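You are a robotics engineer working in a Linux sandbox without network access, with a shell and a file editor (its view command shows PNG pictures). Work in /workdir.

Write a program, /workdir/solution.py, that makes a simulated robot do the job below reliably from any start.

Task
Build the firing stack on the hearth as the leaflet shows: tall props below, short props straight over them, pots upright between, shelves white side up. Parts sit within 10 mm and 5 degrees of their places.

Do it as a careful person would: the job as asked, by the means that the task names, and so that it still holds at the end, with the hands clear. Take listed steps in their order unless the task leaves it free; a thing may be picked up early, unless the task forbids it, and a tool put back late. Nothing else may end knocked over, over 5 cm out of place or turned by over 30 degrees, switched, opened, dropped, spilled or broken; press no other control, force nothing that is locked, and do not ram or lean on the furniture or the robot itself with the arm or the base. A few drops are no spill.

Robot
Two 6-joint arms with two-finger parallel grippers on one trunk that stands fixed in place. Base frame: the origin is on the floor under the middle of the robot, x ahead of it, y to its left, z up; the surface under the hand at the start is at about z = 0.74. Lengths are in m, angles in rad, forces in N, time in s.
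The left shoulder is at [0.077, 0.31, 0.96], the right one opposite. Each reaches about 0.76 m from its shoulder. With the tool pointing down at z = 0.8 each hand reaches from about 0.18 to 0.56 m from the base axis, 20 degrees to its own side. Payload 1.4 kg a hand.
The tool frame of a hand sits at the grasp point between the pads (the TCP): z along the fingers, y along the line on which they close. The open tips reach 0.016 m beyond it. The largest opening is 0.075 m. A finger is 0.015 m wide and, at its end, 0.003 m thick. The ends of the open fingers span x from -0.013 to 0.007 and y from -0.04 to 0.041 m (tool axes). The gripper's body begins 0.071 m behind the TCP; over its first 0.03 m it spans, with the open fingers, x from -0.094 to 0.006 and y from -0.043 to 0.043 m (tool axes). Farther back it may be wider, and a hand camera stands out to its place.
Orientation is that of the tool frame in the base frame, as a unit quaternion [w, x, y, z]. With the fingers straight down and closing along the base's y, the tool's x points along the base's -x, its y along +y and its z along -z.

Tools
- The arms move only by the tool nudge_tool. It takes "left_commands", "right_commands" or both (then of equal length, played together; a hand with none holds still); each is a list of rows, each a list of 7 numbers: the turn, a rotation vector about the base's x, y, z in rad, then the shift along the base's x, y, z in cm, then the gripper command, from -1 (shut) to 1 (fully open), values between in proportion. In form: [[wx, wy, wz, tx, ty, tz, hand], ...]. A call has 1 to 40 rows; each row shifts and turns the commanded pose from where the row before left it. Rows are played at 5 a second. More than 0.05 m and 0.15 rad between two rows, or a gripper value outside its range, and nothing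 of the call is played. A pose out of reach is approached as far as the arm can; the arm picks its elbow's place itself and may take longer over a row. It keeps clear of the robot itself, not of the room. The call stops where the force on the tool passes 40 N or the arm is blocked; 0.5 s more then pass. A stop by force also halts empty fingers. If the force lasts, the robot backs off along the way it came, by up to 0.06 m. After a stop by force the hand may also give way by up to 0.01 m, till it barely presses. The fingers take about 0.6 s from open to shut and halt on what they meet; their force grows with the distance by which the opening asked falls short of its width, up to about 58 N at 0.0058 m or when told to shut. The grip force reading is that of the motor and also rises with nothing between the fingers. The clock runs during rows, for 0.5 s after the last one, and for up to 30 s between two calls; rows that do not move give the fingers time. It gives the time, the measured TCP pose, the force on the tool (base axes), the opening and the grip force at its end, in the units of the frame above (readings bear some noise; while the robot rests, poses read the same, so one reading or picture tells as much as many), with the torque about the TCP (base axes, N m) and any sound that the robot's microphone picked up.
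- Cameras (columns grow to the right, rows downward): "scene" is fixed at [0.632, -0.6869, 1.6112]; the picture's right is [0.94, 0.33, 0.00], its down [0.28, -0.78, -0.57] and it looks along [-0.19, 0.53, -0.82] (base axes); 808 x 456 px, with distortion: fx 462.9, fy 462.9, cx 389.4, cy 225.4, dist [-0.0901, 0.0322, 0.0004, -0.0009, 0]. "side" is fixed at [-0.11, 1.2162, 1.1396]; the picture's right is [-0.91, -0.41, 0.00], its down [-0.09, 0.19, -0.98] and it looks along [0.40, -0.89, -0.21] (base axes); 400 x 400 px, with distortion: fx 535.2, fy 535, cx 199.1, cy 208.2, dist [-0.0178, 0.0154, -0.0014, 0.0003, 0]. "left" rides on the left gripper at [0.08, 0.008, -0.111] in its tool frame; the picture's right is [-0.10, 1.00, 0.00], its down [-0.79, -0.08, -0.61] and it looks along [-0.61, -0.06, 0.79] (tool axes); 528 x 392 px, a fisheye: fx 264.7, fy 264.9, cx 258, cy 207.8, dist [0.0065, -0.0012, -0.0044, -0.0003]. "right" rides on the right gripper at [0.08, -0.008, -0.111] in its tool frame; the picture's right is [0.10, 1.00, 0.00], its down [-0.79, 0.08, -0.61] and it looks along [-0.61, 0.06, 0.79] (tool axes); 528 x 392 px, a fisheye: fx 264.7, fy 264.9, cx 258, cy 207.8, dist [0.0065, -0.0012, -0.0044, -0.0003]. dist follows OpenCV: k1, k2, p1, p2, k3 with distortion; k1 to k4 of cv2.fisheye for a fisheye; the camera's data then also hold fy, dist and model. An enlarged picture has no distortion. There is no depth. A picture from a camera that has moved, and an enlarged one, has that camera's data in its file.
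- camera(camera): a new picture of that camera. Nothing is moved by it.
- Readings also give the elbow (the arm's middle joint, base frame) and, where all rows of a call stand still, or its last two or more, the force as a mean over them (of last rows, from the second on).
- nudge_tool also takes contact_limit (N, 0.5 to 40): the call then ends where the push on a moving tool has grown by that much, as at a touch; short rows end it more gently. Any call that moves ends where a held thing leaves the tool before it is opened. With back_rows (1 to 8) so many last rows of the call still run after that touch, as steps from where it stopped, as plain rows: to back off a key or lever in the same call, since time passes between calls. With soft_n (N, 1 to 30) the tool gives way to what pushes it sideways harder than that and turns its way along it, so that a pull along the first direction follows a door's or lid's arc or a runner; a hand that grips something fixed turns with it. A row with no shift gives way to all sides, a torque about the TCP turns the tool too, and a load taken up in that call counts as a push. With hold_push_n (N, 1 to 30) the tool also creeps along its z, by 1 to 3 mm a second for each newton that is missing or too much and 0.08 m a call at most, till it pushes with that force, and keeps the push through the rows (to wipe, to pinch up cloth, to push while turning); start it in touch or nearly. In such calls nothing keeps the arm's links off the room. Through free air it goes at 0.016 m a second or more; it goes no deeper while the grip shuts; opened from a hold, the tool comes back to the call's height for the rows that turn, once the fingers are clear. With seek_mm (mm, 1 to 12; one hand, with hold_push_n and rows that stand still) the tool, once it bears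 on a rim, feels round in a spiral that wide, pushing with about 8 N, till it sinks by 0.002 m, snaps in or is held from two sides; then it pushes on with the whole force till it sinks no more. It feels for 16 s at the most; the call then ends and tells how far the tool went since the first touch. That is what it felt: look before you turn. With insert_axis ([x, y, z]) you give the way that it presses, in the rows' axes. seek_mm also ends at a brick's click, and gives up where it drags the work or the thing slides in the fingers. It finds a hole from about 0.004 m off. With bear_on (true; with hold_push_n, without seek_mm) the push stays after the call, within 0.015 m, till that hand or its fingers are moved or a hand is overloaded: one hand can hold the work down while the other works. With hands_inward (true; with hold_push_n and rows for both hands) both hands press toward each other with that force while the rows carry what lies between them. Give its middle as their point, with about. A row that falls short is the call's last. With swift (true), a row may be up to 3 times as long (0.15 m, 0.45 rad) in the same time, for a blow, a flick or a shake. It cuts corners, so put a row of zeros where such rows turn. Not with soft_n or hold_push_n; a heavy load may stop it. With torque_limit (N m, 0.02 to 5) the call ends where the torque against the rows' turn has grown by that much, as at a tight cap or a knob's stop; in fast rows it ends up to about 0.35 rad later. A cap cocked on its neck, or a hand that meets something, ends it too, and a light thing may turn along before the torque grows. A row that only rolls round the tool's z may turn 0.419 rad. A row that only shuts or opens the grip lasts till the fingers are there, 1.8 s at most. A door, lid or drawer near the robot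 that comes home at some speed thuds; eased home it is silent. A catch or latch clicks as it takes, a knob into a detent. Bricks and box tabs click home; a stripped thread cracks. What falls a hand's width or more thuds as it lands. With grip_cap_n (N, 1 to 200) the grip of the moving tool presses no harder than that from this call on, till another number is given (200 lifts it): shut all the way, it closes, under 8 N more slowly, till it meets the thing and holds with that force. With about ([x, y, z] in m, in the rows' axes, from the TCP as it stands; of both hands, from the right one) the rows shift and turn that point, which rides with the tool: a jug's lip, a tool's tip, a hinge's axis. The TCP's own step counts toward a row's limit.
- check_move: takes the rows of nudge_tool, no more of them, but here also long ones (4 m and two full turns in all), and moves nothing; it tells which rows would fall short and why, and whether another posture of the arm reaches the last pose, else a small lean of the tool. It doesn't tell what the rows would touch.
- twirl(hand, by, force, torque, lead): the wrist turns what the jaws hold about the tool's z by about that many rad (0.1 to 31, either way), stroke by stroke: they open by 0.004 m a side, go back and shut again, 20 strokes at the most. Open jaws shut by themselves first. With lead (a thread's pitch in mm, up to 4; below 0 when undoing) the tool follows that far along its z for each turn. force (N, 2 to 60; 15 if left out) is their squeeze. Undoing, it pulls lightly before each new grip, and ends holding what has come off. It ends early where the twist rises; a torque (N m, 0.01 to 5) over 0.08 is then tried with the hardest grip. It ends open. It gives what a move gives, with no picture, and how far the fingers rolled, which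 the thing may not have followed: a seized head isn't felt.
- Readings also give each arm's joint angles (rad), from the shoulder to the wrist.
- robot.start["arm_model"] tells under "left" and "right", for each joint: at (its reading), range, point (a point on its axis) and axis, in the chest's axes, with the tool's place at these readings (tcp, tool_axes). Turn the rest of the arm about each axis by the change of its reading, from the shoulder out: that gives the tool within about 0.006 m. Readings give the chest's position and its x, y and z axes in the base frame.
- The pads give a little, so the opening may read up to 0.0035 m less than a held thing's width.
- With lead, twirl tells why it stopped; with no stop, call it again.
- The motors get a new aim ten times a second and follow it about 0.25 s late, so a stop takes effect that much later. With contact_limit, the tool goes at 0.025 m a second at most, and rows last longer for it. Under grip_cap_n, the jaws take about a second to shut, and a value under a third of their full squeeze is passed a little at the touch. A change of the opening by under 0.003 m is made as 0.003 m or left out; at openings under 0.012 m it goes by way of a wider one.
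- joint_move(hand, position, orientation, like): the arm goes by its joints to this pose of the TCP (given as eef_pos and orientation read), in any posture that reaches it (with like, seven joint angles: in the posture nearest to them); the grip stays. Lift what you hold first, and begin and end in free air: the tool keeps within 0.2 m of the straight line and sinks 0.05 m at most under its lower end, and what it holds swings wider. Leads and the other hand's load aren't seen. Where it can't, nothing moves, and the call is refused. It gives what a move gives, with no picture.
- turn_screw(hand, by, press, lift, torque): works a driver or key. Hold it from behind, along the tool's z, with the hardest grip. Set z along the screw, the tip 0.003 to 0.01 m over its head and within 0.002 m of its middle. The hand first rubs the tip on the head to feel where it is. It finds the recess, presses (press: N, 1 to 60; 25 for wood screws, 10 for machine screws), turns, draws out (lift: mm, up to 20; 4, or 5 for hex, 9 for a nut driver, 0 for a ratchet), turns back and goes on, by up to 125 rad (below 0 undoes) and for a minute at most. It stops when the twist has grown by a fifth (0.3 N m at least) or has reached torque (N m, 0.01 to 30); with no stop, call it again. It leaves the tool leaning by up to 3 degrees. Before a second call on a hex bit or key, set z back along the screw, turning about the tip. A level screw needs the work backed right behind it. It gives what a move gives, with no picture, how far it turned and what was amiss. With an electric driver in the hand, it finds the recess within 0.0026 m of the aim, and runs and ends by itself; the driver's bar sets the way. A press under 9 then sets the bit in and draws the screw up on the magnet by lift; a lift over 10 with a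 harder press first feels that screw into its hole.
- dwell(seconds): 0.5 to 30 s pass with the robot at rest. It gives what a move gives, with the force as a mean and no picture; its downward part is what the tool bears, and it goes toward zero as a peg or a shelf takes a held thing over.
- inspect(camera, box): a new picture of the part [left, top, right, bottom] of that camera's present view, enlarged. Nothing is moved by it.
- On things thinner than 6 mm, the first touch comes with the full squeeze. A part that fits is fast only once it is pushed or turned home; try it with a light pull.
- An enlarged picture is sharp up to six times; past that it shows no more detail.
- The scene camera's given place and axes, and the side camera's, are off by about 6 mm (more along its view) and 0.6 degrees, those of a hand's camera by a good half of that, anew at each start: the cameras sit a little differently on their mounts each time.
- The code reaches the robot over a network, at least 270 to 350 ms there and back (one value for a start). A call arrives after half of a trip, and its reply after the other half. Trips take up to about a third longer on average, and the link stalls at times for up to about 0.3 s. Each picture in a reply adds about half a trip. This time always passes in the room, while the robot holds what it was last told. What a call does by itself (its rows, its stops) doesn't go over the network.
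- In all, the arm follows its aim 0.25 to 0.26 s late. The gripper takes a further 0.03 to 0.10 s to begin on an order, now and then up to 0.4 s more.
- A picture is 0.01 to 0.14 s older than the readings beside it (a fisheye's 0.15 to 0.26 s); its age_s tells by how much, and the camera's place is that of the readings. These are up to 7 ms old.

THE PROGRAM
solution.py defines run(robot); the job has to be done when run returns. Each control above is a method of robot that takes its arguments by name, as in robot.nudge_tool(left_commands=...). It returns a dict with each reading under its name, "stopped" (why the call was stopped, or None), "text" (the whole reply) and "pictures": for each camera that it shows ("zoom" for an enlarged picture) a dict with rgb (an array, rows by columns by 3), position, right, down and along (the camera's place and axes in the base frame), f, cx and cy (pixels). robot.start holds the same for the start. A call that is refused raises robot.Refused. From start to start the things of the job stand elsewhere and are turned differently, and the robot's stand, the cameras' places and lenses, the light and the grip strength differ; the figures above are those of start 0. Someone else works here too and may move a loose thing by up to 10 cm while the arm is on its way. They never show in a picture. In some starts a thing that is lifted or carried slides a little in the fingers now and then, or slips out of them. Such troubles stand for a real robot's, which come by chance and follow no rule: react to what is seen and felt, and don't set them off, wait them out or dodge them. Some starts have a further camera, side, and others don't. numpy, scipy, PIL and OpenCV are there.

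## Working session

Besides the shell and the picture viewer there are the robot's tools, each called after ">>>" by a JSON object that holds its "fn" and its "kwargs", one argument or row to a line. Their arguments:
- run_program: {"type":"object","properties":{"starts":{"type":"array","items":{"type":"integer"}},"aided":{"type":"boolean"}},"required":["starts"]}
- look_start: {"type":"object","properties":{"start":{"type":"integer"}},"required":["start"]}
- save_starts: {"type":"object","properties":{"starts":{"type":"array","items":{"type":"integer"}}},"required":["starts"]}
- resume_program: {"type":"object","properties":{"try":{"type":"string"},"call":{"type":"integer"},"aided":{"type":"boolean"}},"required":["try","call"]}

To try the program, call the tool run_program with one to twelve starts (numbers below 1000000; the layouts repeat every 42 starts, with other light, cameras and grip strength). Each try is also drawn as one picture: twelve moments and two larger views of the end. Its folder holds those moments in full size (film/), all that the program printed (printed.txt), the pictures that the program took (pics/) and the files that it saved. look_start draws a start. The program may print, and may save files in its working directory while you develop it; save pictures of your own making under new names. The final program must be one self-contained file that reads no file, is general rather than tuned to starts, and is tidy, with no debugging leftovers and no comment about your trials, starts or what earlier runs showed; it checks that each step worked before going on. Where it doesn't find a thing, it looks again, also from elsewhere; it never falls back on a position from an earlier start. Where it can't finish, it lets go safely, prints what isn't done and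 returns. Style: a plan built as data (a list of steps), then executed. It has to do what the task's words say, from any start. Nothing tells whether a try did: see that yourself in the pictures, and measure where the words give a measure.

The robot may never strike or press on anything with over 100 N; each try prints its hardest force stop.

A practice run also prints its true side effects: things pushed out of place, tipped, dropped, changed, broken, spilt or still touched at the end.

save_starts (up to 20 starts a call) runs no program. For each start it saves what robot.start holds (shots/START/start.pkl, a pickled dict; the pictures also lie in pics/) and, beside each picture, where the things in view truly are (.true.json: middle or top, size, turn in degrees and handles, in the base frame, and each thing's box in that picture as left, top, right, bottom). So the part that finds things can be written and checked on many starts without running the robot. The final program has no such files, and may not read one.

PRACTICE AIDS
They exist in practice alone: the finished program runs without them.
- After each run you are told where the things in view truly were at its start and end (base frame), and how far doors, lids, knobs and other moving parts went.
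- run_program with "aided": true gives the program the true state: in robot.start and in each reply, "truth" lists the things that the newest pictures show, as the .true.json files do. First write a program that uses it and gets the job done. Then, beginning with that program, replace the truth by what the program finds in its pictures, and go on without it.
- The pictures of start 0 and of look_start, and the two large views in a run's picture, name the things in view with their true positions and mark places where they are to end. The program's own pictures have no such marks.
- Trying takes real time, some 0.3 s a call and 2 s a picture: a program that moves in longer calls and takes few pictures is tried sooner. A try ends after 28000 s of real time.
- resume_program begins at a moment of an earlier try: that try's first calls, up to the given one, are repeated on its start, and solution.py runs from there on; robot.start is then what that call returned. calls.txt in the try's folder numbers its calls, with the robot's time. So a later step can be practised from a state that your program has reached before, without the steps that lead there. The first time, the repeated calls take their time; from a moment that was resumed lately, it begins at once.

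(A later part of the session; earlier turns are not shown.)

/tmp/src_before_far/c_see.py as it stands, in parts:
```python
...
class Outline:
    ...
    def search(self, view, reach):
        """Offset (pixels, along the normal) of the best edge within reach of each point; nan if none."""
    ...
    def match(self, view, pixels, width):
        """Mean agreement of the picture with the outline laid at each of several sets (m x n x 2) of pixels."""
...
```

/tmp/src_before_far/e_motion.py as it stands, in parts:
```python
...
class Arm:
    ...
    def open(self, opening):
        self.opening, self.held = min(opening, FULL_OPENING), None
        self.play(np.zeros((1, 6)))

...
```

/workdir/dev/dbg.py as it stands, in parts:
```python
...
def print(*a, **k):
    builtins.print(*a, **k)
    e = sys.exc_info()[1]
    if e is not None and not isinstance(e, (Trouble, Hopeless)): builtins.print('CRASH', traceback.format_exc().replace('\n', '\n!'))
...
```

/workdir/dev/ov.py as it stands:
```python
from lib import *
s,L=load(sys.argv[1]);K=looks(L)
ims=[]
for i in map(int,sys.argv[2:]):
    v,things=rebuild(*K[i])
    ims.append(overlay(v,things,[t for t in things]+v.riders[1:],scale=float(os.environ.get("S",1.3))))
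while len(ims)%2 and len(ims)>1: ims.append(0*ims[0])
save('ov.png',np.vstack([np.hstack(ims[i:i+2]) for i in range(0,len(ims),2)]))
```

```bash
cd /workdir && sed -n 543,566p runs/026_start62/log.txt | cut -c1-240; echo ...; sed -n 657,668p runs/026_start62/log.txt | cut -c1-240
```

```text
   confirm short prop [95 80] rel [-24.5 -46.8 125. ] err[ 0.2 -0.1  0.5] tilt 0.0/0
DONE short prop off [ 1.1  0.7 -0.  -0.  -0.   0. ]
TAKE bowl left pitch 53/53 tilt 0/0 cost -1.0 at [385.1 453.1 740. ] cpu 106
   #449 t867 r follow n27 cmd [-217.5 -527.8   21. ] did [-199.4 -513.2   36.1] at [ 259.4 -516.3 1000.5] lag [-1.2  0.6  3.8] F [ 1.  -1.3  0.4] w37.0 g0.1 
   #450 t870 l follow n13 cmd [ 154.6  -67.7 -143. ] did [ 156.1  -62.1 -138. ] at [376.6 451.8 862.3] lag [ 1.4 -2.8 -5.7] F [-0.2  0.   0. ] w37.0 g0.1 
   #451 t872 l open n2 cmd [0. 0. 0.] did [-1.1 -0.6 -1.2] at [375.5 451.2 861.2] lag [1.1 0.6 1.2] F [-0.8  0.4  0.3] w61.0 g0.1 
   look103 l [304 238] corr [-0.   0.9 -0.3 -0.1 -0.1  0.1] 
   confirm bowl [149 105] rel [-105.1  402.2    0. ] err[0.5 0.1 0. ] tilt 0.0/0
   #453 t873 l settle n2 cmd [ 2.3 -2.7 -0.1] did [ 1.7 -2.5 -1.9] at [377.2 449.3 859.4] lag [1.8 0.4 3. ] F [ 1.2  1.2 -1.5] w61.0 g0.0 
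   #454 t876 l glide n10 cmd [  1.2  -0.2 -63.3] did [  4.1  -0.  -61.1] at [381.3 449.3 798.3] lag [-0.4 -0.   1.1] F [-0.3 -0.5  0.9] w61.0 g0.1 
   look104 l [322 165] corr [-0.2  0.2  0.3  0.  -0.  -0. ] LOW ('bowl', (172, 57))
FORGET bowl [385.5 452.6 756. ] err[0.5 0.1 0. ] tilt 0.0/0
set a bowl at 60 degrees, 85 mm over the hearth: the bowl is not seen where it should be
SEARCH ['bowl'] cpu 106
   #456 t882 l follow n19 cmd [-48.1  18.6 104.3] did [-45.8  18.8 103. ] at [335.5 468.2 901.5] lag [0.7 0.1 2.4] F [-0.4 -0.1 -0.5] w61.0 g0.1 
   look105 l [188 145] corr [-0.2 -1.1 -0.3 -0.3  0.1 -0.1] 
   #458 t886 l follow n13 cmd [ 44.4 -28.4   9.3] did [ 43.  -26.3  10.6] at [378.3 441.  911.9] lag [ 0.  -0.1 -0.6] F [-1.6 -0.3 -0.3] w61.0 g0.0 
   look106 l [226 192] corr [-0.7  0.6 -0.  -0.2  0.   0.3] 
   #460 t891 l follow n18 cmd [20.6  3.8  0.1] did [16.7 -1.3 -0.7] at [394.4 440.  911.3] lag [0.  2.1 0. ] F [-1.  -0.6  0.1] w61.0 g0.1 
   look107 l [159 143] corr [ 1.6 -0.8  0.2  0.1 -0.2 -0.3] 
FOUND cpu 123 ('bowl', [385.0, 452.0, 756.0], 'err[-0.4 -0.2  0. ] tilt 0.0/0', '')
FOUND cpu 123
FOUND cpu 123
TAKE bowl left pitch 53/53 tilt 0/0 cost -0.9 at [561.2 532.1 740. ] cpu 124
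...
FOUND cpu 143
FOUND cpu 143
TAKE bowl left pitch 53/53 tilt 0/0 cost -0.7 at [384.6 451.8 740. ] cpu 144
   #535 t1063 l follow n19 cmd [-17.3  24.6 -52.7] did [-16.4  25.6 -56.5] at [378.1 447.3 854.2] lag [-0.6  0.5  2.4] F [ 1.6  0.3 -0.9] w61.0 g0.1 
   #536 t1064 l open n2 cmd [0. 0. 0.] did [-0.3 -0.2 -0.3] at [377.7 447.1 853.9] lag [0.3 0.2 0.3] F [ 0.8  0.9 -0.1] w61.0 g0.1 
   look125 l [227 173] corr [ 0.4 -0.4 -0.4 -0.1 -0.1 -0. ] 
   confirm bowl [147 103] rel [-106.2  401.2    0. ] err[-0.6 -0.9  0. ] tilt 0.0/0
   #538 t1067 l glide n9 cmd [ -1.2   1.2 -57. ] did [ -0.4   1.3 -53.6] at [377.5 448.  800.1] lag [ 0.1 -0.3 -2.9] F [0.7 0.  0. ] w61.0 g0.0 
   look126 l [258 136] corr [ 0.4 -0.9 -0.5 -0.3 -0.1  0. ] LOW ('bowl', (169, 58))
FORGET bowl [384.4 451.5 756. ] err[-0.6 -0.9  0. ] tilt 0.0/0
set a bowl at 180 degrees, 85 mm over the hearth: the bowl is not seen where it should be
SEARCH ['bowl'] cpu 144
```

```bash
cd /workdir && cat src/d_arm.py src/e_motion.py
```

```text
# -------------------------------------------------------------------------------------- kinematics
# Joints are kept in one form for both arms: heading, shoulder, elbow, wrist pitch, wrist yaw, roll.

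UPPER_ARM, FOREARM, FOREARM_BEND, WRIST, SHOULDER_OFFSET = 0.264, 0.2523, 0.2402, 0.074, 0.02
TOOL_OFFSET = np.array([0.044, 0.0, 0.1663])
TOOL_DOWN = np.diag([-1.0, 1.0, -1.0])
JOINT_LOW = np.array([-2.0, -1.536, 0.5, -1.536, -1.536, -2.059])
JOINT_HIGH = np.array([2.0, 2.059, 3.054, 1.536, 1.536, 2.059])


def side_of(hand):
    return 1 if hand == "left" else -1


def shoulder_of(hand):
    return np.array([0.06, 0.3 * side_of(hand), 0.96])


def joints_from(reading, hand):
    q, side = reading[hand + "_joint angles"], side_of(hand)
    return np.array([-side * q[0], q[1], q[3], q[4], side * (q[5] - np.pi / 2), side * q[6]])


def tool_axes(yaw, pitch, roll=0.0):
    """The tool pointing down, then leant forward by pitch and headed to yaw; the camera trails it."""
    angles = np.stack(np.broadcast_arrays(yaw, -np.asarray(pitch), roll), -1)
    return Rotation.from_euler("ZYX", angles.reshape(-1, 3)).as_matrix().reshape(angles.shape + (3,)) @ TOOL_DOWN


def forward(hand, joints):
    """The tool's pose, and the places of shoulder, elbow, wrist pitch joint and wrist centre."""
    heading, shoulder, elbow, pitch, yaw, roll = np.moveaxis(np.asarray(joints), -1, 0)
    out = np.stack([np.cos(heading), np.sin(heading), 0 * heading], -1)
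    places = [shoulder_of(hand) + SHOULDER_OFFSET * out]
    for length, angle in ((UPPER_ARM, shoulder), (FOREARM, shoulder + elbow - FOREARM_BEND),
                          (WRIST, shoulder + elbow + pitch)):
        places.append(places[-1] + length * (np.sin(angle)[..., None] * out + np.cos(angle)[..., None] * UP))
    axes = tool_axes(heading, np.pi - shoulder - elbow - pitch, yaw) @ upright(0 * out, -roll)[..., :3, :3]
    return frame(places[-1] + axes @ TOOL_OFFSET, axes), np.stack(places, -2)


def solve(hand, pose):
    """Joints for a tool pose.  Where it is out of reach they lie beyond their limits."""
    axes = pose[..., :3, :3]
    centre = pose[..., :3, 3] - axes @ TOOL_OFFSET - shoulder_of(hand)
    heading = np.arctan2(centre[..., 1], centre[..., 0])
    local = upright(0 * centre, -heading)[..., :3, :3] @ axes
    lean = np.arctan2(local[..., 0, 2], local[..., 2, 2]) % (2 * np.pi)
    yaw = np.arcsin(np.clip(local[..., 1, 2], -1, 1))
    roll = np.arctan2(-local[..., 1, 0], local[..., 1, 1])
    out = norm(centre[..., :2]) - SHOULDER_OFFSET - WRIST * np.sin(lean)
    up = centre[..., 2] - WRIST * np.cos(lean)
    cosine = (out ** 2 + up ** 2 - UPPER_ARM ** 2 - FOREARM ** 2) / (2 * UPPER_ARM * FOREARM)
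    bend = np.arccos(np.clip(cosine, -1, 1))
    shoulder = np.arctan2(out, up) - np.arctan2(FOREARM * np.sin(bend), UPPER_ARM + FOREARM * np.cos(bend))
    elbow = bend + FOREARM_BEND
    return np.stack([heading, shoulder, elbow, lean - shoulder - elbow, yaw, roll], -1)


def room(joints):
    """How far the joints are from their nearest limit; the elbow's counts less, as it fades near full stretch."""
    return np.minimum((joints - JOINT_LOW) * [1, 1, 0.5, 1, 1, 1], JOINT_HIGH - joints).min(-1)


def levers(joints):
    """The lever (m) by which the hand's weight pulls on each joint."""
    _, shoulder, elbow, pitch, yaw, _ = np.moveaxis(joints, -1, 0)
    lean, hand = shoulder + elbow + pitch, 0.07
    on_pitch = (WRIST + hand * np.cos(yaw)) * np.sin(lean)
    on_elbow = on_pitch + FOREARM * np.sin(shoulder + elbow - FOREARM_BEND)
    on_shoulder = on_elbow + UPPER_ARM * np.sin(shoulder)
    return np.stack([0 * yaw, on_shoulder, on_elbow, on_pitch, hand * np.cos(lean) * np.sin(yaw), 0 * yaw], -1)


# ------------------------------------------------------------------------------------------ moving

class Trouble(Exception):
    """Something did not work this time; the step may be tried again."""


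class Hopeless(Exception):
    """The job cannot be finished."""


# What the readings leave out: joint offsets, give (rad per m of lever), the arm's stand, its camera's seat.
ERROR_MEAN = np.r_[np.zeros(6), (0, 0.03, 0, 0.06, 0.14, 0), np.zeros(12)]
ERROR_SPREAD = np.r_[np.array([0.7, 0.7, 0.7, 3.5, 2.5, 3.5]) * DEG, (0, 0.01, 0.02, 0.03, 0.06, 0),
                     (0.02, 0.02, 0.015), np.array([0.5, 0.8, 2.0]) * DEG, (0.003, 0.004, 0.006), [0.4 * DEG] * 3]
ERROR_DRIFT = np.r_[(0.002, 0.001, 0.001, 0.002, 0.002, 0.003), np.zeros(18)]
ERROR_OF_NEW_MAP = np.r_[np.zeros(12), (0.1, 0.1, 0, 0, 0, 10 * DEG), np.zeros(6)]
CAMERA_NOISE = spread(*[0.3 * MM] * 3, *[0.05 * DEG] * 3)
SOFTNESS = np.array([0, 0.0094, 0.018, 0.085, 0.079, 0.109])    # of the joints, in rad per N m
SHELF_WEIGHT, PART_WEIGHT = 3.4, 0.55


class Arm:
    """One arm: where its fingers truly are, as learnt from its camera, and the calls that move them."""

    def __init__(self, robot, hand):
        self.robot, self.hand = robot, hand
        self.read(robot.start)
        self.aim, self.opening = self.joints, FULL_OPENING
        self.held = self.in_hand = self.lost = None
        self.bumps = []                 # tool poses that something has kept this arm from reaching
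        read_pose = forward(hand, self.joints)[0]
        self.bracket = self.mount = inverse(read_pose) @ View(robot.start["pictures"][hand]).given
        self.errors, self.doubt, self.mounts = ERROR_MEAN, spread(*ERROR_SPREAD), []
        self.learn(read_pose, spread(*[8 * MM] * 3, 1, 1, 1), inverse(self.bracket))

    def read(self, reply):
        self.joints, self.width = joints_from(reply, self.hand), reply[self.hand + "_width"]
        return reply

    # ---- the model

    def camera_at(self, joints, errors):
        offsets, give, stand, seat = np.split(errors, 4, -1)
        flange = forward(self.hand, joints + offsets + give * levers(joints))[0]
        return nudged(np.eye(4), stand) @ flange @ self.bracket @ nudged(np.eye(4), seat)

    def tool_at(self, joints):
        return self.camera_at(joints, self.errors) @ inverse(self.mount)

    @property
    def tool(self):
        return self.tool_at(self.joints)

    @property
    def lag(self):
        """How far the tool is from where its motors aim; it grows when the tool presses on something."""
        return norm(difference(self.tool_at(self.aim + self.sag(self.joints)), self.tool)[:3])

    def joints_for(self, pose):
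        """The joint readings at which the tool is truly at this pose."""
        offsets, give, stand, seat = np.split(self.errors, 4)
        back = self.mount @ inverse(self.bracket @ nudged(np.eye(4), seat))
        bent = solve(self.hand, inverse(nudged(np.eye(4), stand)) @ pose @ back)
        return bent - offsets - give * levers(bent - offsets - give * levers(bent - offsets))

    def sag(self, joints):
        """How far the joints fall short of their aim under the weight of the held part."""
        if not self.held:
            return 0 * joints
        tools = forward(self.hand, joints[..., None, :] + 1e-6 * np.eye(7, 6, -1))[0]
        heights = carry(tools @ self.in_hand, [self.held.shape.height / 2 * UP])[..., 0, 2]
        weight = SHELF_WEIGHT if self.held.kind == "shelf" else PART_WEIGHT
        return weight * SOFTNESS * (heights[..., :1] - heights[..., 1:]) / 1e-6

    def linear(self, errors, ahead=np.eye(4)):
        """The camera's pose under these errors, and how it changes with each of them."""
        poses = self.camera_at(self.joints, errors + 1e-6 * np.eye(25, 24, -1)) @ ahead
        return poses[0], difference(poses[1:], poses[0]).T / 1e-6

    def learn(self, pose, cov, ahead=np.eye(4)):
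        """Kalman update of the errors from a measured pose of the camera, or of a frame ahead of it."""
        errors = self.errors
        for _ in range(3):
            expected, slope = self.linear(errors, ahead)
            gain = self.doubt @ slope.T @ np.linalg.inv(slope @ self.doubt @ slope.T + cov + CAMERA_NOISE)
            errors = self.errors + gain @ (difference(pose, expected) + slope @ (errors - self.errors))
        self.errors, self.doubt = errors, self.doubt - gain @ slope @ self.doubt

    def straighten(self):
        """Bring the tool's place and the arm's heading back to their readings.  Returns the move for the map."""
        offsets, give, stand, seat = np.split(self.errors, 4)
        believed = upright(self.tool[:3, 3], stand[5] + offsets[0])
        move = level_with(frame(forward(self.hand, self.joints)[0][:3, 3]), believed) @ inverse(believed)
        self.errors = np.r_[offsets, give, difference(move @ nudged(np.eye(4), stand), np.eye(4)), seat]
        return move

    # ---- the camera

    def view(self):
        """A new picture, with the camera where the arm's model expects it."""
        view = View(self.robot.camera(camera=self.hand)["pictures"][self.hand])
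        self.doubt = self.doubt + spread(*ERROR_DRIFT)
        view.pose, slope = self.linear(self.errors)
        view.cov = 4 * (slope @ self.doubt @ slope.T + CAMERA_NOISE)
        view.riders = [Thing("hand", self.tool, shape=hand_shape(self.width))]
        if self.held:
            self.held.pose, self.held.cov = self.tool @ self.in_hand, FIXED
            view.riders.append(self.held)
        return view

    def enlarge(self, view, thing):
        """An enlarged picture of a thing in the view that was just taken."""
        pixels = np.clip(view.project(thing.corners), 0, view.size)
        middle, half = (pixels.min(0) + pixels.max(0)) / 2, np.clip(np.ptp(pixels, axis=0).max() / 2 + 30, 85, 170)
        middle = np.clip(middle, half, view.size - 1 - half)
        reply = self.robot.inspect(camera=self.hand, box=[int(edge) for edge in (*middle - half, *middle + half)])
        close = View(reply["pictures"]["zoom"])
        close.pose, close.riders = view.pose @ inverse(view.given) @ close.given, view.riders
        return close

    def measure_fingers(self, view):
        """Find the open fingers in a picture, which tells how the camera sits on this hand."""
        hand = view.riders[0]
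        fingers = Thing("hand", view.pose @ inverse(self.mount), spread(*[5 * MM] * 3, *[0.3 * DEG] * 3),
                        hand_shape(self.width, whole=False))
        cov, view.cov, view.riders = view.cov, FIXED, [fingers]
        if borne_out(fit([view], [], [fingers], [10, 8, 5, 3, 2])[0], [fingers], 0.3, 40):
            self.mounts.append(difference(inverse(fingers.pose) @ view.pose, self.bracket))
            self.mount = nudged(self.bracket, np.median(self.mounts, 0))
        hand.pose, view.cov, view.riders = view.pose @ inverse(self.mount), cov, [hand]

    # ---- the moves

    def play(self, steps, **options):
        """Play steps of the tool, then rest a moment."""
        grip = -1.0 if self.held else 2 * self.opening / FULL_OPENING - 1
        rows = np.array([[*step[3:], *step[:3] * 100, grip] for step in np.vstack([steps, np.zeros(6)])]).tolist()
        for first in range(0, len(rows), 40):
            try:
                reply = self.robot.nudge_tool(**{self.hand + "_commands": rows[first:first + 40]}, **options)
                stopped, fell_short = self.read(reply)["stopped"], any("out of reach" in name for name in reply)
            except self.robot.Refused as refusal:
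                stopped, fell_short = str(refusal), True
            if stopped or fell_short:
                self.aim = self.joints
            if self.held and (self.width < 12 * MM or "left the tool" in (stopped or "")):
                self.held.pose, self.lost, self.held = self.tool @ self.in_hand, self.held, None
                raise Trouble(f"the {self.lost.kind} is not in the {self.hand} hand")
            if stopped:
                raise Trouble(f"the {self.hand} arm was stopped: {stopped}")
            if fell_short:
                break

    def lead(self, legs, stride):
        """Lead the motors' aim along legs, each a run of joint angles, easing in and out of each."""
        stride, spin = (min(stride, 0.03), 0.11) if self.held else (stride, 0.14)
        marks = [self.aim[None]]
        for leg in legs:
            leg = np.vstack([marks[-1][-1], leg])
            poses = forward(self.hand, leg)[0]
            steps = difference(poses[1:], poses[:-1])
            effort = np.r_[0, np.cumsum(np.maximum(norm(steps[:, :3]) / stride, norm(steps[:, 3:]) / spin))]
            time = np.linspace(0, 1, int(1.6 * effort[-1]) + 2)[1:]
            eased = effort[-1] * time ** 2 * (3 - 2 * time)
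            marks.append(np.column_stack([np.interp(eased, effort, angles) for angles in leg.T]))
        poses = forward(self.hand, np.vstack(marks))[0]
        self.aim = marks[-1][-1]
        self.play(difference(poses[1:], poses[:-1]))

    def follow(self, legs):
        """Go through free air along legs, each a run of joint readings."""
        self.lead([leg - self.sag(leg) for leg in legs], 0.045)
        end = self.tool_at(legs[-1][-1])
        if norm(difference(end, self.tool)[:3]) > 0.025:
            self.bumps.append(end)
            self.relax()
            raise Trouble(f"the {self.hand} arm was held up on its way")
        self.aim = self.joints - self.sag(self.joints)

    def glide(self, goal, stride=0.02):
        """Move the tool a short way, straight to a pose."""
        way = np.linspace(0, 1, 9)[1:, None] * difference(goal, self.tool)
        joints = self.joints_for(nudged(self.tool, way))
        if room(joints[-1]) < -0.02:
            raise Trouble(f"the {self.hand} arm does not reach there")
        self.lead([joints + self.aim - self.joints], stride)

    def settle(self, goal, across, along):
        """Work off what the joints' friction leaves, till the tool is that near to the goal, across and in height."""
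        for _ in range(6):
            miss = difference(goal, self.tool)
            there = norm(miss[:2]) < across and abs(miss[2]) < along and norm(miss[3:]) < 1.2 * DEG
            if there or self.lag > 18 * MM:
                break
            self.glide(nudged(self.tool, 0.8 * miss))

    def lower(self, goal):
        """Go down to the goal in short steps, or till something holds the tool up."""
        stalled, left = 0.0, self.tool[2, 3] - goal[2, 3]
        while left > 1.7 * MM and stalled < (4 * MM if left < 3 * MM else 12 * MM):
            step = np.clip(left / 2, 2 * MM, 4 * MM if stalled else 12 * MM)
            self.glide(shifted(goal, (left - step) * UP), 0.005)
            before, left = left, self.tool[2, 3] - goal[2, 3]
            stalled = 0.0 if before - left > 0.6 * step else stalled + step - (before - left)

    def relax(self):
        """Aim at where the arm is, so that it neither presses on anything nor holds it up."""
        self.lead([self.joints[None]], 0.01)

    def open(self, opening):
        self.opening, self.held = min(opening, FULL_OPENING), None
        self.play(np.zeros((1, 6)))

    def shut(self, part, force):
        self.held = part
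        self.play(np.zeros((3, 6)), grip_cap_n=force)
```

```bash
cd /workdir && cat src/g_plan.py
```

```text
# ---------------------------------------------------------------------------------------- planning

KILN = (0.36, -0.53, 0.15, 1.12)        # from the hearth's middle: x, y; then its radius and top
ROBOT_PLATE = Block(box((-100, 165), (-440, 440), (0, 855)), "hand")
LEAFLET_SPACE = Block([(x, y, z) for y in (-235, 235) for x, z in ((-4, 0), (154, 255), (250, 0))], "paper")


def finger_spheres():
    """Points on the faces of the shut fingers: place in the tool frame, radius, and the way that each opens."""
    points = []
    for z in (16.6, 12, 7, 2, -3, -9, -15, -22, -30, -39, -48, -58):
        least, thick = (np.interp(-z, -FINGER[:, 0], FINGER[:, column]) for column in (1, 2))
        for part in np.linspace(0, 1, 2 + int((FINGER_EDGE - least) / (8 if z > -25 else 16))):
            x = FINGER_EDGE + part * (least - FINGER_EDGE)
            for y in [thick * (1 - 0.3 * part) + 0.5] + [0] * (part in (0, 1)):
                points += [(x * MM, side * y * MM, z * MM, 0, side) for side in (-1, 1)]
    return np.array(points)


def body_spheres():
    """The same for the rest of the hand: its body, the fingers' slides, the motors, the camera and its stalk."""
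    spheres = [(x, y, -73, 21, 0) for x in (-79, -56, -32, -9) for y in (-28, 0, 28)]
    spheres += [(x, 9 * side, -73, 21, side) for x in (-79, -56, -32, -9) for side in (-1, 1)]
    spheres += [(-44, 0, -105, 36, 0), (-44, 0, -135, 36, 0), (-44, 0, -166, 48, 0), (-74, 0, -98, 24, 0)]
    spheres += [(88, y, -121, 22, 0) for y in (-8, 8)] + [(x, 0, -126, 13, 0) for x in (0, 16, 32, 48, 64)]
    return np.array(spheres) * [MM, MM, MM, MM, 1]


FINGER_SPHERES, BODY_SPHERES = finger_spheres(), body_spheres()


def arm_spheres(hand, joints):
    """Centres and radii of spheres round the forearm, the wrist, and the motor that stands out in front of it."""
    _, elbow, wrist, centre = np.moveaxis(forward(hand, joints)[1], 1, 0)
    link = unit(centre - wrist)
    front = np.cross(link, upright((0, 0, 0), joints[:, 0])[:, :3, 1])
    points = [wrist + part * (elbow - wrist) for part in (0, 0.25, 0.5)]
    points += [centre - 8 * MM * link + out * front for out in (40 * MM, 68 * MM)]
    return np.stack(points, 1), np.array([55, 45, 45, 45, 47]) * MM


def resting(hand):
    """The joints at which an arm waits, turned away to its own side."""
    return np.array([0.9 * side_of(hand), 0.0, 1.7, 1.2, 0.0, 0.0])


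def load_spheres(arm):
    """Points on both ends of the part in the hand, in the tool frame."""
    if not arm.held:
        return np.zeros((0, 5))
    shape = arm.held.shape
    points = [polar(r, a, z) for z in (0, shape.height) for r in np.arange(shape.radius, 0, -0.03)
              for a in np.linspace(0, 2 * np.pi, 8 + int(r / 0.004), endpoint=False)]
    return np.c_[carry(arm.in_hand, points), np.zeros((len(points), 2))]


class Obstacles:
    """All that one arm has to keep clear of, as columns (x, y, radius, top) and convex blocks."""

    def __init__(self, bench, arm, but=(), stack_top=None):
        self.arm = arm
        self.columns = [(*shoulder_of(hand)[:2], 0.055, 1.0) for hand in HANDS] + [(-0.03, 0, 0.04, 2.0)]
        other = HANDS[arm.hand == "left"]
        self.columns += [(*place[:2], 0.08, place[2] + 0.08) for place in forward(other, resting(other))[1][1:]]
        self.blocks = [(np.eye(4), ROBOT_PLATE)]
        if bench.hearth:
            self.columns.append((*(bench.hearth.position[:2] + KILN[:2]), *KILN[2:]))
        if stack_top:
            self.columns.append((*bench.hearth.position[:2], SHAPES["shelf"].radius, stack_top))
        for thing in bench.things + bench.missed:
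            if thing.kind == "leaflet":
                self.blocks.append((inverse(thing.pose), LEAFLET_SPACE))
            elif thing not in but:
                axis = carry(thing.pose, np.outer((0, 0.5, 1), UP) * thing.shape.height)
                top = axis[:, 2].max() + thing.shape.radius * np.sin(tilt_of(thing.pose))
                spots = axis if norm(axis[2, :2] - axis[0, :2]) > 4 * MM else axis[1:2]
                self.columns += [(*spot[:2], thing.shape.radius, top) for spot in spots]

    def gap(self, joints, opening, floor=TABLE, foot=None):
        """The least distance from the arm and its load to anything, for each set of joints.

        Where foot gives the height on which a part rests, the load is left out and the fingers may go that low.
        """
        spheres = np.vstack([FINGER_SPHERES, BODY_SPHERES] + ([] if foot else [load_spheres(self.arm)]))
        slide = np.multiply.outer(opening / 2, np.outer(spheres[:, 4], (0, 1, 0)))
        points, under_fingers = carry(self.arm.tool_at(joints), spheres[:, :3] + slide), np.inf
        if foot:
            heights = points[:, :len(FINGER_SPHERES), 2]
            under_fingers = 4.5 * MM + 2 * (heights.min(1) - foot)
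            np.maximum(heights, foot + 0.02, out=heights)
        centres, radii = arm_spheres(self.arm.hand, joints)
        points, radii = np.hstack([points, centres]), np.r_[spheres[:, 3], radii]
        gaps = points[..., 2] - floor
        low, high = points.min((0, 1), initial=9), points.max((0, 1), initial=-9)
        for x, y, radius, top in self.columns:
            if norm(np.clip((x, y), low[:2], high[:2]) - (x, y)) < radius + 0.08 and top > low[2] - 0.08:
                aside, above = np.hypot(points[..., 0] - x, points[..., 1] - y) - radius, points[..., 2] - top
                gaps = np.minimum(gaps, np.hypot(np.maximum(aside, 0), np.maximum(above, 0))
                                  + np.minimum(np.maximum(aside, above), 0))
        for into, block in self.blocks:
            gaps = np.minimum(gaps, (carry(into, points) @ block.normals.T + block.offsets).max(-1))
        return np.minimum((gaps - radii).min(-1, initial=1), under_fingers)

    def strain(self, poses, openings, foot, lift):
        """How awkward each tool pose is for taking or leaving a part whose foot is that high; inf if unfit."""
        flat, openings = poses.reshape(-1, 4, 4), np.broadcast_to(openings, poses.shape[:-2]).ravel()
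        joints = self.arm.joints_for(flat)
        slack = np.minimum(room(joints), 0.03 + room(self.arm.joints_for(shifted(flat, lift * UP))))
        usable, cost = (slack > 0.03) & (np.abs(flat[:, 2, 1]) < 0.27), np.full(len(flat), np.inf)
        gap = self.gap(joints[usable], openings[usable], foot=foot)
        cost[usable] = (np.where(gap > 2 * MM, (6 * MM / np.maximum(gap, MM)) ** 2, np.inf)
                        + (0.07 / slack[usable]) ** 2 + joints[usable] ** 2 @ (0.05, 0, 0, 0, 0.3, 0.1))
        for bump in self.arm.bumps:
            step = difference(flat, bump)
            cost += 5 * ((norm(step[:, :2]) < 0.02) & (norm(step[:, 3:]) < 0.25))
        return cost.reshape(poses.shape[:-2])

    def route(self, goal, opening):
        """Legs that go straight up, across, and straight down till just clear above the goal pose."""
        arm, heights = self.arm, np.outer(np.arange(0, 0.3, 0.01), UP)
        ups, downs = (arm.joints_for(shifted(pose, heights)) for pose in (arm.tool, goal))
        ups[0] = arm.joints
        ups = ups[:1 + np.argmin(np.r_[room(ups[1:]) > -0.01, False])]
        downs = downs[:np.argmin(np.r_[room(downs) > 0, False])]
        way = np.linspace(0, 1, 28)[:, None]
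        bends = [np.array([0, -up, fold, up - fold - lean, 0, 0])
                 for up in (0, 0.12, 0.25, 0.45) for fold in (0, -0.25, 0.3) for lean in (0, 0.3)]
        for margin, floor in ((25 * MM, TABLE + 0.07), (20 * MM, TABLE), (12 * MM, TABLE), (5 * MM, TABLE)):
            starts, ends = (np.flatnonzero(self.gap(leg, opening, floor) > margin) for leg in (ups, downs))
            options = sorted(itertools.product(starts[:12:3], ends[:12:3], bends),
                             key=lambda option: 0.04 * (option[0] + option[1]) + 1.5 * norm(option[2]))
            for i, j, bend in options:
                across = ups[i] + way * (downs[j] - ups[i]) + np.sin(np.pi * way) * bend
                across = np.clip(across, JOINT_LOW, JOINT_HIGH)
                if self.gap(across, opening, floor).min() > 0.8 * margin:
                    return ups[:i + 1], across, downs[ends[0]:j + 1][::-1]
        raise Trouble("no free way for the arm")


@dataclass
class Grasp:
    pose: np.ndarray        # of the tool, in the part's frame
    width: float
    cost: float


@dataclass
class Way:
    """A way for the fingers to lie across a part (mm and degrees)."""
    width: float
    yaw: float = 0
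    ahead: float = 0
    aside: float = 0
    lean: float = 0


# A shelf is held across its ring, with one finger in the hole.  A cone pack is held by its pat; where it
# stands close behind something, by the pat's far end, with the hand leaning to one side.
WAYS = {
    "tall prop": [Way(24.9)], "short prop": [Way(24.9)], "beaker": [Way(45)], "bowl": [Way(48)], "vase": [Way(46)],
    "shelf": [Way(56, aside=53.5), Way(56, aside=-53.5)],
    "cone pack": [Way(20, 0), Way(20, 180), Way(44, 90), Way(44, 270)]
    + [Way(20, yaw, ahead=15, lean=lean) for yaw in (0, 180) for lean in (-14, -10, 10, 14)],
}
# For each kind (mm): the heights of the finger tips over its foot when it stands, the better one first.
TIPS = {"tall prop": (32, 46), "short prop": (14, 24), "beaker": (35, 43), "bowl": (9, 16), "vase": (6,),
        "cone pack": (2.5,), "shelf": (1.5,)}
# At the end of its reach the hand has to lean far, and so to hold the part high, or its camera would meet the bench.
FAR_TIPS = {"tall prop": 55, "short prop": 32, "beaker": 46, "bowl": 21, "vase": 22}
# Where to hold a part that has fallen over, measured along its axis.
WAISTS = {"tall prop": (37, 55), "short prop": (22, 33), "beaker": (36, 48), "bowl": (22,), "vase": (26,),
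          "cone pack": (10,)}
PAD_MIDDLE, PAD_END = np.array([-3, 0, 4]) * MM, np.array([1, 0, 11]) * MM
FINGER_ROOM = 13 * MM                   # by this much the fingers open wider than the part
DETOUR = 3.0                            # the cost of setting a part down on the way


def grasps_for(kind):
    """Poses in which to hold an upright part."""
    holds = [(tip, pitch, PAD_END if tip < 5 else PAD_MIDDLE, 0.4 * rank) for rank, tip in enumerate(TIPS[kind])
             for pitch in (0, 10, 20, 28, 33, 37, 42, 47, 50, 53, 57)]
    holds += [(FAR_TIPS[kind], pitch, PAD_END, 2.0) for pitch in (53, 56, 58, 61, 64) if kind in FAR_TIPS]
    corners = np.array([(FINGER_EDGE, 0, FINGER[0, 0]), (FINGER[0, 1], 0, FINGER[0, 0])]) * MM
    for (tip, pitch, pad, cost), way in itertools.product(holds, WAYS[kind]):
        axes = tool_axes(way.yaw * DEG, pitch * DEG, way.lean * DEG)
        position = polar(way.ahead * MM, way.yaw * DEG) + (0, way.aside * MM, 0) - axes @ pad
        position[2] = (tip + abs(axes[2, 1]) * way.width / 2) * MM - (corners @ axes[2]).min()
        cost += ((pitch - 15) / 35) ** 2 + 0.6 * abs(way.lean)
        yield Grasp(frame(position, axes), way.width * MM, cost)


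def turning_grasps_for(kind):
    """Poses in which to hold a part aslant, so that the wrist can turn it between standing, lying and upside down."""
    slants = (10, 22, 32, 38, 45, 52, 58, 70) + (125, 135, 145) * (kind in POTS)
    for waist, way, slant, sign in itertools.product(WAISTS[kind], WAYS[kind][:4], slants, (1, -1)):
        axes = tool_axes(way.yaw * DEG, sign * slant * DEG)
        shy = 0 if is_round(kind) else polar(4 * MM * sign, way.yaw * DEG)
        yield Grasp(frame(waist * MM * UP - shy - axes @ PAD_END, axes), way.width * MM, 0.0)


def endwise_grasps_for(kind):
    """Poses in which to hold a lying part by its two ends, which serve to lay it down somewhere handier."""
    shape = SHAPES[kind]
    if is_round(kind) and shape.height + FINGER_ROOM < FULL_OPENING:
        for side in (1, -1):
            axes = tool_axes(0, 0, side * np.pi / 2)
            on_axis = (-3 * MM, 0, FINGER[0, 0] * MM - shape.radius + 4 * MM)
            yield Grasp(frame(shape.height / 2 * UP - axes @ on_axis, axes), shape.height, 2.0)


GRASPS = {kind: list(grasps_for(kind)) for kind in STOCK}
TURNING_GRASPS = {kind: [*turning_grasps_for(kind), *endwise_grasps_for(kind)] for kind in WAISTS}
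FULL_CIRCLE = np.arange(0, 360, 10) * DEG
SKEWS = np.arange(-30, 31, 10) * DEG    # closing fingers square up a cone pack that they meet this much askew


def is_upset(part):
    """Whether a part has to be turned before it can be held in the usual way."""
    return tilt_of(part.pose) > 20 * DEG and part.kind != "shelf"


class Handlings:
    """The cost of each arm, grasp and turning of the part, for taking or leaving it at one pose."""

    def __init__(self, surroundings, kind, pose, taking, grasps=None, any_way_round=False):
        self.arms, self.grasps, self.pose = [each.arm for each in surroundings], grasps or GRASPS[kind], pose
        self.turns, extra, level = FULL_CIRCLE, 0, tilt_of(pose) < 20 * DEG
        widths = np.array([[grasp.width] for grasp in self.grasps])
        if not is_round(kind) and not (any_way_round and level):
            self.turns = SKEWS if taking and level else np.zeros(1)
            extra = (self.turns / np.where(widths < 0.03, 15 * DEG, 3 * DEG)) ** 2
            widths = widths + 2 * SHAPES[kind].radius * np.abs(np.sin(self.turns))
        self.openings = np.minimum(widths + FINGER_ROOM, FULL_OPENING) + 0 * self.turns
        self.tools = pose @ upright((0, 0, 0), self.turns) @ np.array([[grasp.pose] for grasp in self.grasps])
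        foot = carry(pose, SHAPES[kind].corners)[:, 2].min()
        lift = 0.04 if taking else np.clip(0.93 - foot, 0.04, 0.1)
        self.costs = np.array([each.strain(self.tools, self.openings, foot, lift) for each in surroundings])
        self.costs += extra + np.array([[grasp.cost / 2] for grasp in self.grasps])

    @property
    def least(self):
        """The cost of each arm and grasp at its best turning."""
        return self.costs.min(-1)

    def end(self, arm, grasp):
        """The part's pose, turned to suit that arm and grasp (both are indices)."""
        return self.pose @ upright((0, 0, 0), self.turns[self.costs[arm, grasp].argmin()])


class Transfer:
    """The best way for one arm to take a part and set it down; its cost is infinite if there is none."""

    def __init__(self, part, take, leave, cost_after=0.0):
        costs = take.least + leave.least
        a, g = np.unravel_index(costs.argmin(), costs.shape)
        turning = take.costs[a, g].argmin()
        self.part, self.arm, self.grasp, self.cost = part, take.arms[a], take.grasps[g], costs.min() + cost_after
        self.hold = inverse(part.pose) @ take.tools[g, turning]     # the tool in the part's frame
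        self.opening, self.end = take.openings[g, turning], leave.end(a, g)


def cheapest(transfers):
    return min((t for t in transfers if t and np.isfinite(t.cost)), key=lambda t: t.cost, default=None)


def roomy_spots(bench, part, count):
    """Shifts from the origin to spots on the bench with room for the part, the handiest first."""
    def reach(thing):
        return thing.shape.radius if thing.stands else thing.shape.bound

    spots = lattice((BENCH_FRONT + 0.05, 0.1), (-0.48, 0.48), 0.03) + bench.hearth.position * [1, 1, 0]
    taken = [(thing.middle, reach(thing)) for thing in bench.parts + [bench.hearth] if thing is not part]
    taken += [(batten, SHAPES["shelf"].radius) for batten in bench.battens]
    free = np.min([norm(spots[:, :2] - middle[:2]) - radius for middle, radius in taken], 0) - reach(part)
    merit = np.minimum(free, 0.07) - 0.1 * norm(spots[:, :2] - (0.38, 0)) - 0.05 * norm(spots - part.position)
    merit[free < 0.02] = -np.inf
    chosen = []
    while len(chosen) < count and np.isfinite(merit.max()):
        chosen.append(spots[merit.argmax()])
        merit[norm(spots - chosen[-1]) < 0.06] = -np.inf
    return chosen


ON_BENCH = upright((0, 0, TABLE))


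def stopover(bench, part, leave, now, later):
    """The best transfer to a free spot on the bench, from which the part can later go on to where it is left."""
    take, best = Handlings(now, part.kind, part.pose, True), None
    for tried, spot in enumerate(roomy_spots(bench, part, 14)):
        if best and best.cost < take.least.min() + leave.least.min() + 1 + 0.3 * tried:
            break
        down, up = (Handlings(around, part.kind, shifted(ON_BENCH, spot), taking, any_way_round=True)
                    for around, taking in ((now, False), (later, True)))
        onward = (up.costs + leave.least[..., None]).min((0, 1))
        down.costs += onward.min() if is_round(part.kind) else onward
        best = cheapest([best, Transfer(part, take, down)])
    return best


def lying_poses(kind, spots):
    return [shifted(pose, spot) for spot in spots for pose in laid(kind, [POTS.get(kind, 90)], 45)]


def righting(bench, part, around):
    """The best transfer that stands a fallen part up, or else lays it down so that the next one can."""
    kind, grasps, spots = part.kind, TURNING_GRASPS[part.kind], roomy_spots(bench, part, 16)
    poses = [part.pose] + [end_for_end(part)] * kind.endswith("prop")
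    takes = [Handlings(around, kind, pose, True, grasps) for pose in poses]
    if not spots or np.isinf(min(take.least.min() for take in takes)):
        return None
    ups = [Handlings(around, kind, shifted(ON_BENCH, spot), False, grasps, True) for spot in spots]
    best = cheapest(Transfer(part, take, up) for take in takes for up in ups)
    if best and best.cost < 4 * DETOUR:
        return best
    onward = np.min([up.least for up in ups], 0)
    downs = [Handlings(around, kind, pose, False, grasps) for pose in lying_poses(kind, spots[:6])]
    return cheapest([best] + [Transfer(part, take, down, (down.least + onward).min() + DETOUR)
                              for take in takes for down in downs])


def unloading(bench, arm):
    """A pose on the bench in which the part in the hand can be left: standing if that can be done, else lying."""
    kind, grasps = arm.held.kind, [Grasp(inverse(arm.in_hand), arm.width, 0.0)]
    spots, around = roomy_spots(bench, arm.held, 16), [Obstacles(bench, arm)]
    for poses in ([shifted(ON_BENCH, spot) for spot in spots], lying_poses(kind, spots) * (kind != "shelf")):
        leaves = [Handlings(around, kind, pose, False, grasps, True) for pose in poses]
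        best = min(leaves, key=lambda leave: leave.least.min(), default=None)
        if best and np.isfinite(best.least.min()):
            return best.end(0, 0)
    raise Trouble(f"no spot was found on which to leave the {kind}")
```

```bash
cd /workdir/dev && S=1.2 python3 ov.py 026_start62 103 104
```

```text
(no output)
```

View /workdir/pics/ov.png

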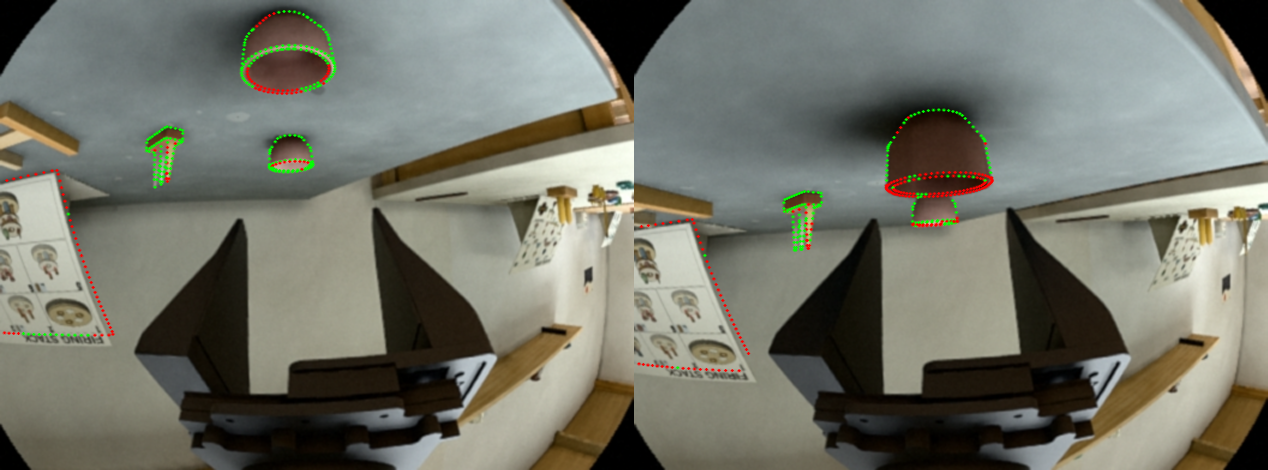

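```bash
cd /workdir && python3 - <<'E'
import glob,re,collections,numpy as np
D=collections.defaultdict(list)
for f in sorted(glob.glob('runs/02[0-6]_*/log.txt')):
    st=None
    for l in open(f):
        if l.startswith('TAKE'): st=0; pit=int(re.search(r'pitch (-?\d+)',l)[1])
        if l.startswith('PUT'): st='put'
        m=re.match(r'\s+confirm (.*?) \[\s*(\d+)\s+(\d+)\]',l)
        if m:
            D[(m[1],st if st=='put' else min(st,1))].append((int(m[3])/int(m[2]),pit))
            if st!='put': st+=1
for k in sorted(D,key=str):
    a=np.array(D[k]); o=a[a[:,0].argsort()]
    print(k,len(a),np.percentile(a[:,0],[1,5,25,50]).round(2),[(round(x,2),int(p)) for x,p in o[:4]])
E
grep -h "^FORGET" runs/02[0-5]_*/log.txt | awk '{print}' | cut -c1-120 | tail -50
```

```text
('beaker', 'put') 97 [0.54 0.69 0.8  0.89] [(np.float64(0.5), 52), (np.float64(0.54), 64), (np.float64(0.58), 53), (np.float64(0.64), 53)]
('beaker', 0) 109 [0.63 0.71 0.87 0.93] [(np.float64(0.61), -3), (np.float64(0.63), 44), (np.float64(0.65), 46), (np.float64(0.69), 43)]
('beaker', 1) 108 [0.62 0.68 0.78 0.85] [(np.float64(0.61), 42), (np.float64(0.61), 42), (np.float64(0.64), -3), (np.float64(0.64), 42)]
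('bowl', 'put') 88 [0.57 0.6  0.68 0.72] [(np.float64(0.56), 53), (np.float64(0.58), 47), (np.float64(0.58), 53), (np.float64(0.59), 47)]
('bowl', 0) 113 [0.68 0.71 0.8  0.87] [(np.float64(0.64), 47), (np.float64(0.68), 53), (np.float64(0.7), 53), (np.float64(0.7), 53)]
('bowl', 1) 89 [0.47 0.52 0.65 0.72] [(np.float64(0.45), 53), (np.float64(0.47), 53), (np.float64(0.47), 53), (np.float64(0.49), 53)]
('cone pack', 'put') 33 [0.66 0.66 0.73 0.78] [(np.float64(0.65), 47), (np.float64(0.66), 33), (np.float64(0.66), 20), (np.float64(0.67), 37)]
('cone pack', 0) 33 [0.64 0.67 0.76 0.84] [(np.float64(0.63), 33), (np.float64(0.67), 20), (np.float64(0.67), 20), (np.float64(0.72), 33)]
('cone pack', 1) 32 [0.59 0.6  0.66 0.79] [(np.float64(0.59), 33), (np.float64(0.6), 33), (np.float64(0.6), 28), (np.float64(0.62), 37)]
('shelf', 'put') 57 [0.73 0.76 0.78 0.8 ] [(np.float64(0.73), 33), (np.float64(0.73), 33), (np.float64(0.76), 20), (np.float64(0.76), 33)]
('shelf', 0) 57 [0.77 0.79 0.82 0.83] [(np.float64(0.77), 47), (np.float64(0.78), 52), (np.float64(0.78), 50), (np.float64(0.79), 42)]
('shelf', 1) 57 [0.69 0.7  0.72 0.75] [(np.float64(0.69), 37), (np.float64(0.69), 47), (np.float64(0.69), 42), (np.float64(0.7), 33)]
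('short prop', 'put') 87 [0.7  0.72 0.76 0.81] [(np.float64(0.68), 28), (np.float64(0.7), 10), (np.float64(0.71), 10), (np.float64(0.72), 20)]
('short prop', 0) 88 [0.71 0.72 0.85 0.87] [(np.float64(0.68), 37), (np.float64(0.71), 37), (np.float64(0.71), 53), (np.float64(0.71), 37)]
('short prop', 1) 87 [0.58 0.62 0.74 0.84] [(np.float64(0.54), 42), (np.float64(0.59), 37), (np.float64(0.62), 42), (np.float64(0.62), 37)]
('tall prop', 'put') 92 [0.71 0.73 0.79 0.81] [(np.float64(0.68), 33), (np.float64(0.71), 20), (np.float64(0.72), 20), (np.float64(0.72), 20)]
('tall prop', 0) 95 [0.71 0.74 0.83 0.88] [(np.float64(0.67), 20), (np.float64(0.71), 28), (np.float64(0.73), 47), (np.float64(0.73), 33)]
('tall prop', 1) 94 [0.61 0.7  0.81 0.85] [(np.float64(0.57), 53), (np.float64(0.61), 10), (np.float64(0.66), 33), (np.float64(0.67), 53)]
('vase', 'put') 27 [0.48 0.5  0.59 0.64] [(np.float64(0.47), 53), (np.float64(0.5), 37), (np.float64(0.5), 42), (np.float64(0.5), 28)]
('vase', 0) 28 [0.51 0.54 0.63 0.68] [(np.float64(0.51), 52), (np.float64(0.51), 20), (np.float64(0.58), 20), (np.float64(0.59), 20)]
('vase', 1) 27 [0.49 0.54 0.61 0.67] [(np.float64(0.48), 37), (np.float64(0.53), 37), (np.float64(0.57), 52), (np.float64(0.57), 20)]
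FORGET beaker [ 356.6 -229.   760.4] err[ 56.7 -26.8   0.4] tilt 87.9/88
FORGET beaker [ 356.9 -229.2  760.1] err[ 57.  -27.    0.1] tilt 87.5/88
FORGET tall prop [ 328.4 -109.5  777.5] err[ 26.7 -82.6   0.5] tilt 0.0/0
FORGET beaker [ 507.2 -199.7  761.3] err[-0.6 -0.8  0.3] tilt 85.3/86
FORGET bowl [545.7 411.3 756. ] err[-96.6 -11.5   0. ] tilt 0.0/0
FORGET beaker [ 269.9 -288.6  770. ] err[0.5 0.4 0. ] tilt 0.0/0
FORGET vase [ 419.8 -430.8  771. ] err[ 60.8 -49.3   0. ] tilt 0.0/0
FORGET beaker [ 520.4 -379.   770. ] err[ 72.6 -38.1   0. ] tilt 0.0/0
FORGET beaker [305.1 -16.8 770. ] err[ 1.4 51.   0. ] tilt 0.0/0
FORGET short prop [353.1 139.6 762.5] err[-29.5 -81.3   0.5] tilt 0.0/0
FORGET bowl [531.8 429.7 756. ] err[ 70.3 -47.9   0. ] tilt 0.0/0
FORGET cone pack [402.8 109.6 765. ] err[ 1.9 -1.4  0. ] tilt 0.0/0 yaw 92/92.0
FORGET beaker [ 649.6 -517.4  770. ] err[ -8.3 -47.6   0. ] tilt 0.0/0
FORGET vase [ 698.6 -277.5  771. ] err[-31.   69.1   0. ] tilt 0.0/0
FORGET vase [ 748.6 -177.6  771. ] err[-1.7  0.5  0. ] tilt 0.0/0
FORGET vase [ 749.9 -176.7  771. ] err[-0.4  1.3  0. ] tilt 0.0/0
FORGET vase [ 750.1 -176.8  771. ] err[-0.2  1.2  0. ] tilt 0.0/0
FORGET vase [ 750. -177.  771.] err[-0.3  1.   0. ] tilt 0.0/0
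FORGET vase [ 750.6 -176.6  771. ] err[0.3 1.4 0. ] tilt 0.0/0
FORGET vase [ 751.  -176.5  771. ] err[0.7 1.5 0. ] tilt 0.0/0
FORGET vase [ 750.4 -176.9  771. ] err[0.1 1.1 0. ] tilt 0.0/0
FORGET vase [ 750.3 -176.8  771. ] err[-0.   1.2  0. ] tilt 0.0/0
FORGET vase [ 749.9 -177.9  771. ] err[-0.4  0.2  0. ] tilt 0.0/0
FORGET vase [ 750.2 -177.   771. ] err[-0.  1.  0.] tilt 0.0/0
FORGET vase [ 749.4 -178.   771. ] err[-0.9  0.1  0. ] tilt 0.0/0
FORGET vase [ 750.1 -176.6  771. ] err[-0.2  1.4  0. ] tilt 0.0/0
FORGET bowl [401.3 435.3 756. ] err[21.2 87.6  0. ] tilt 0.0/0
```

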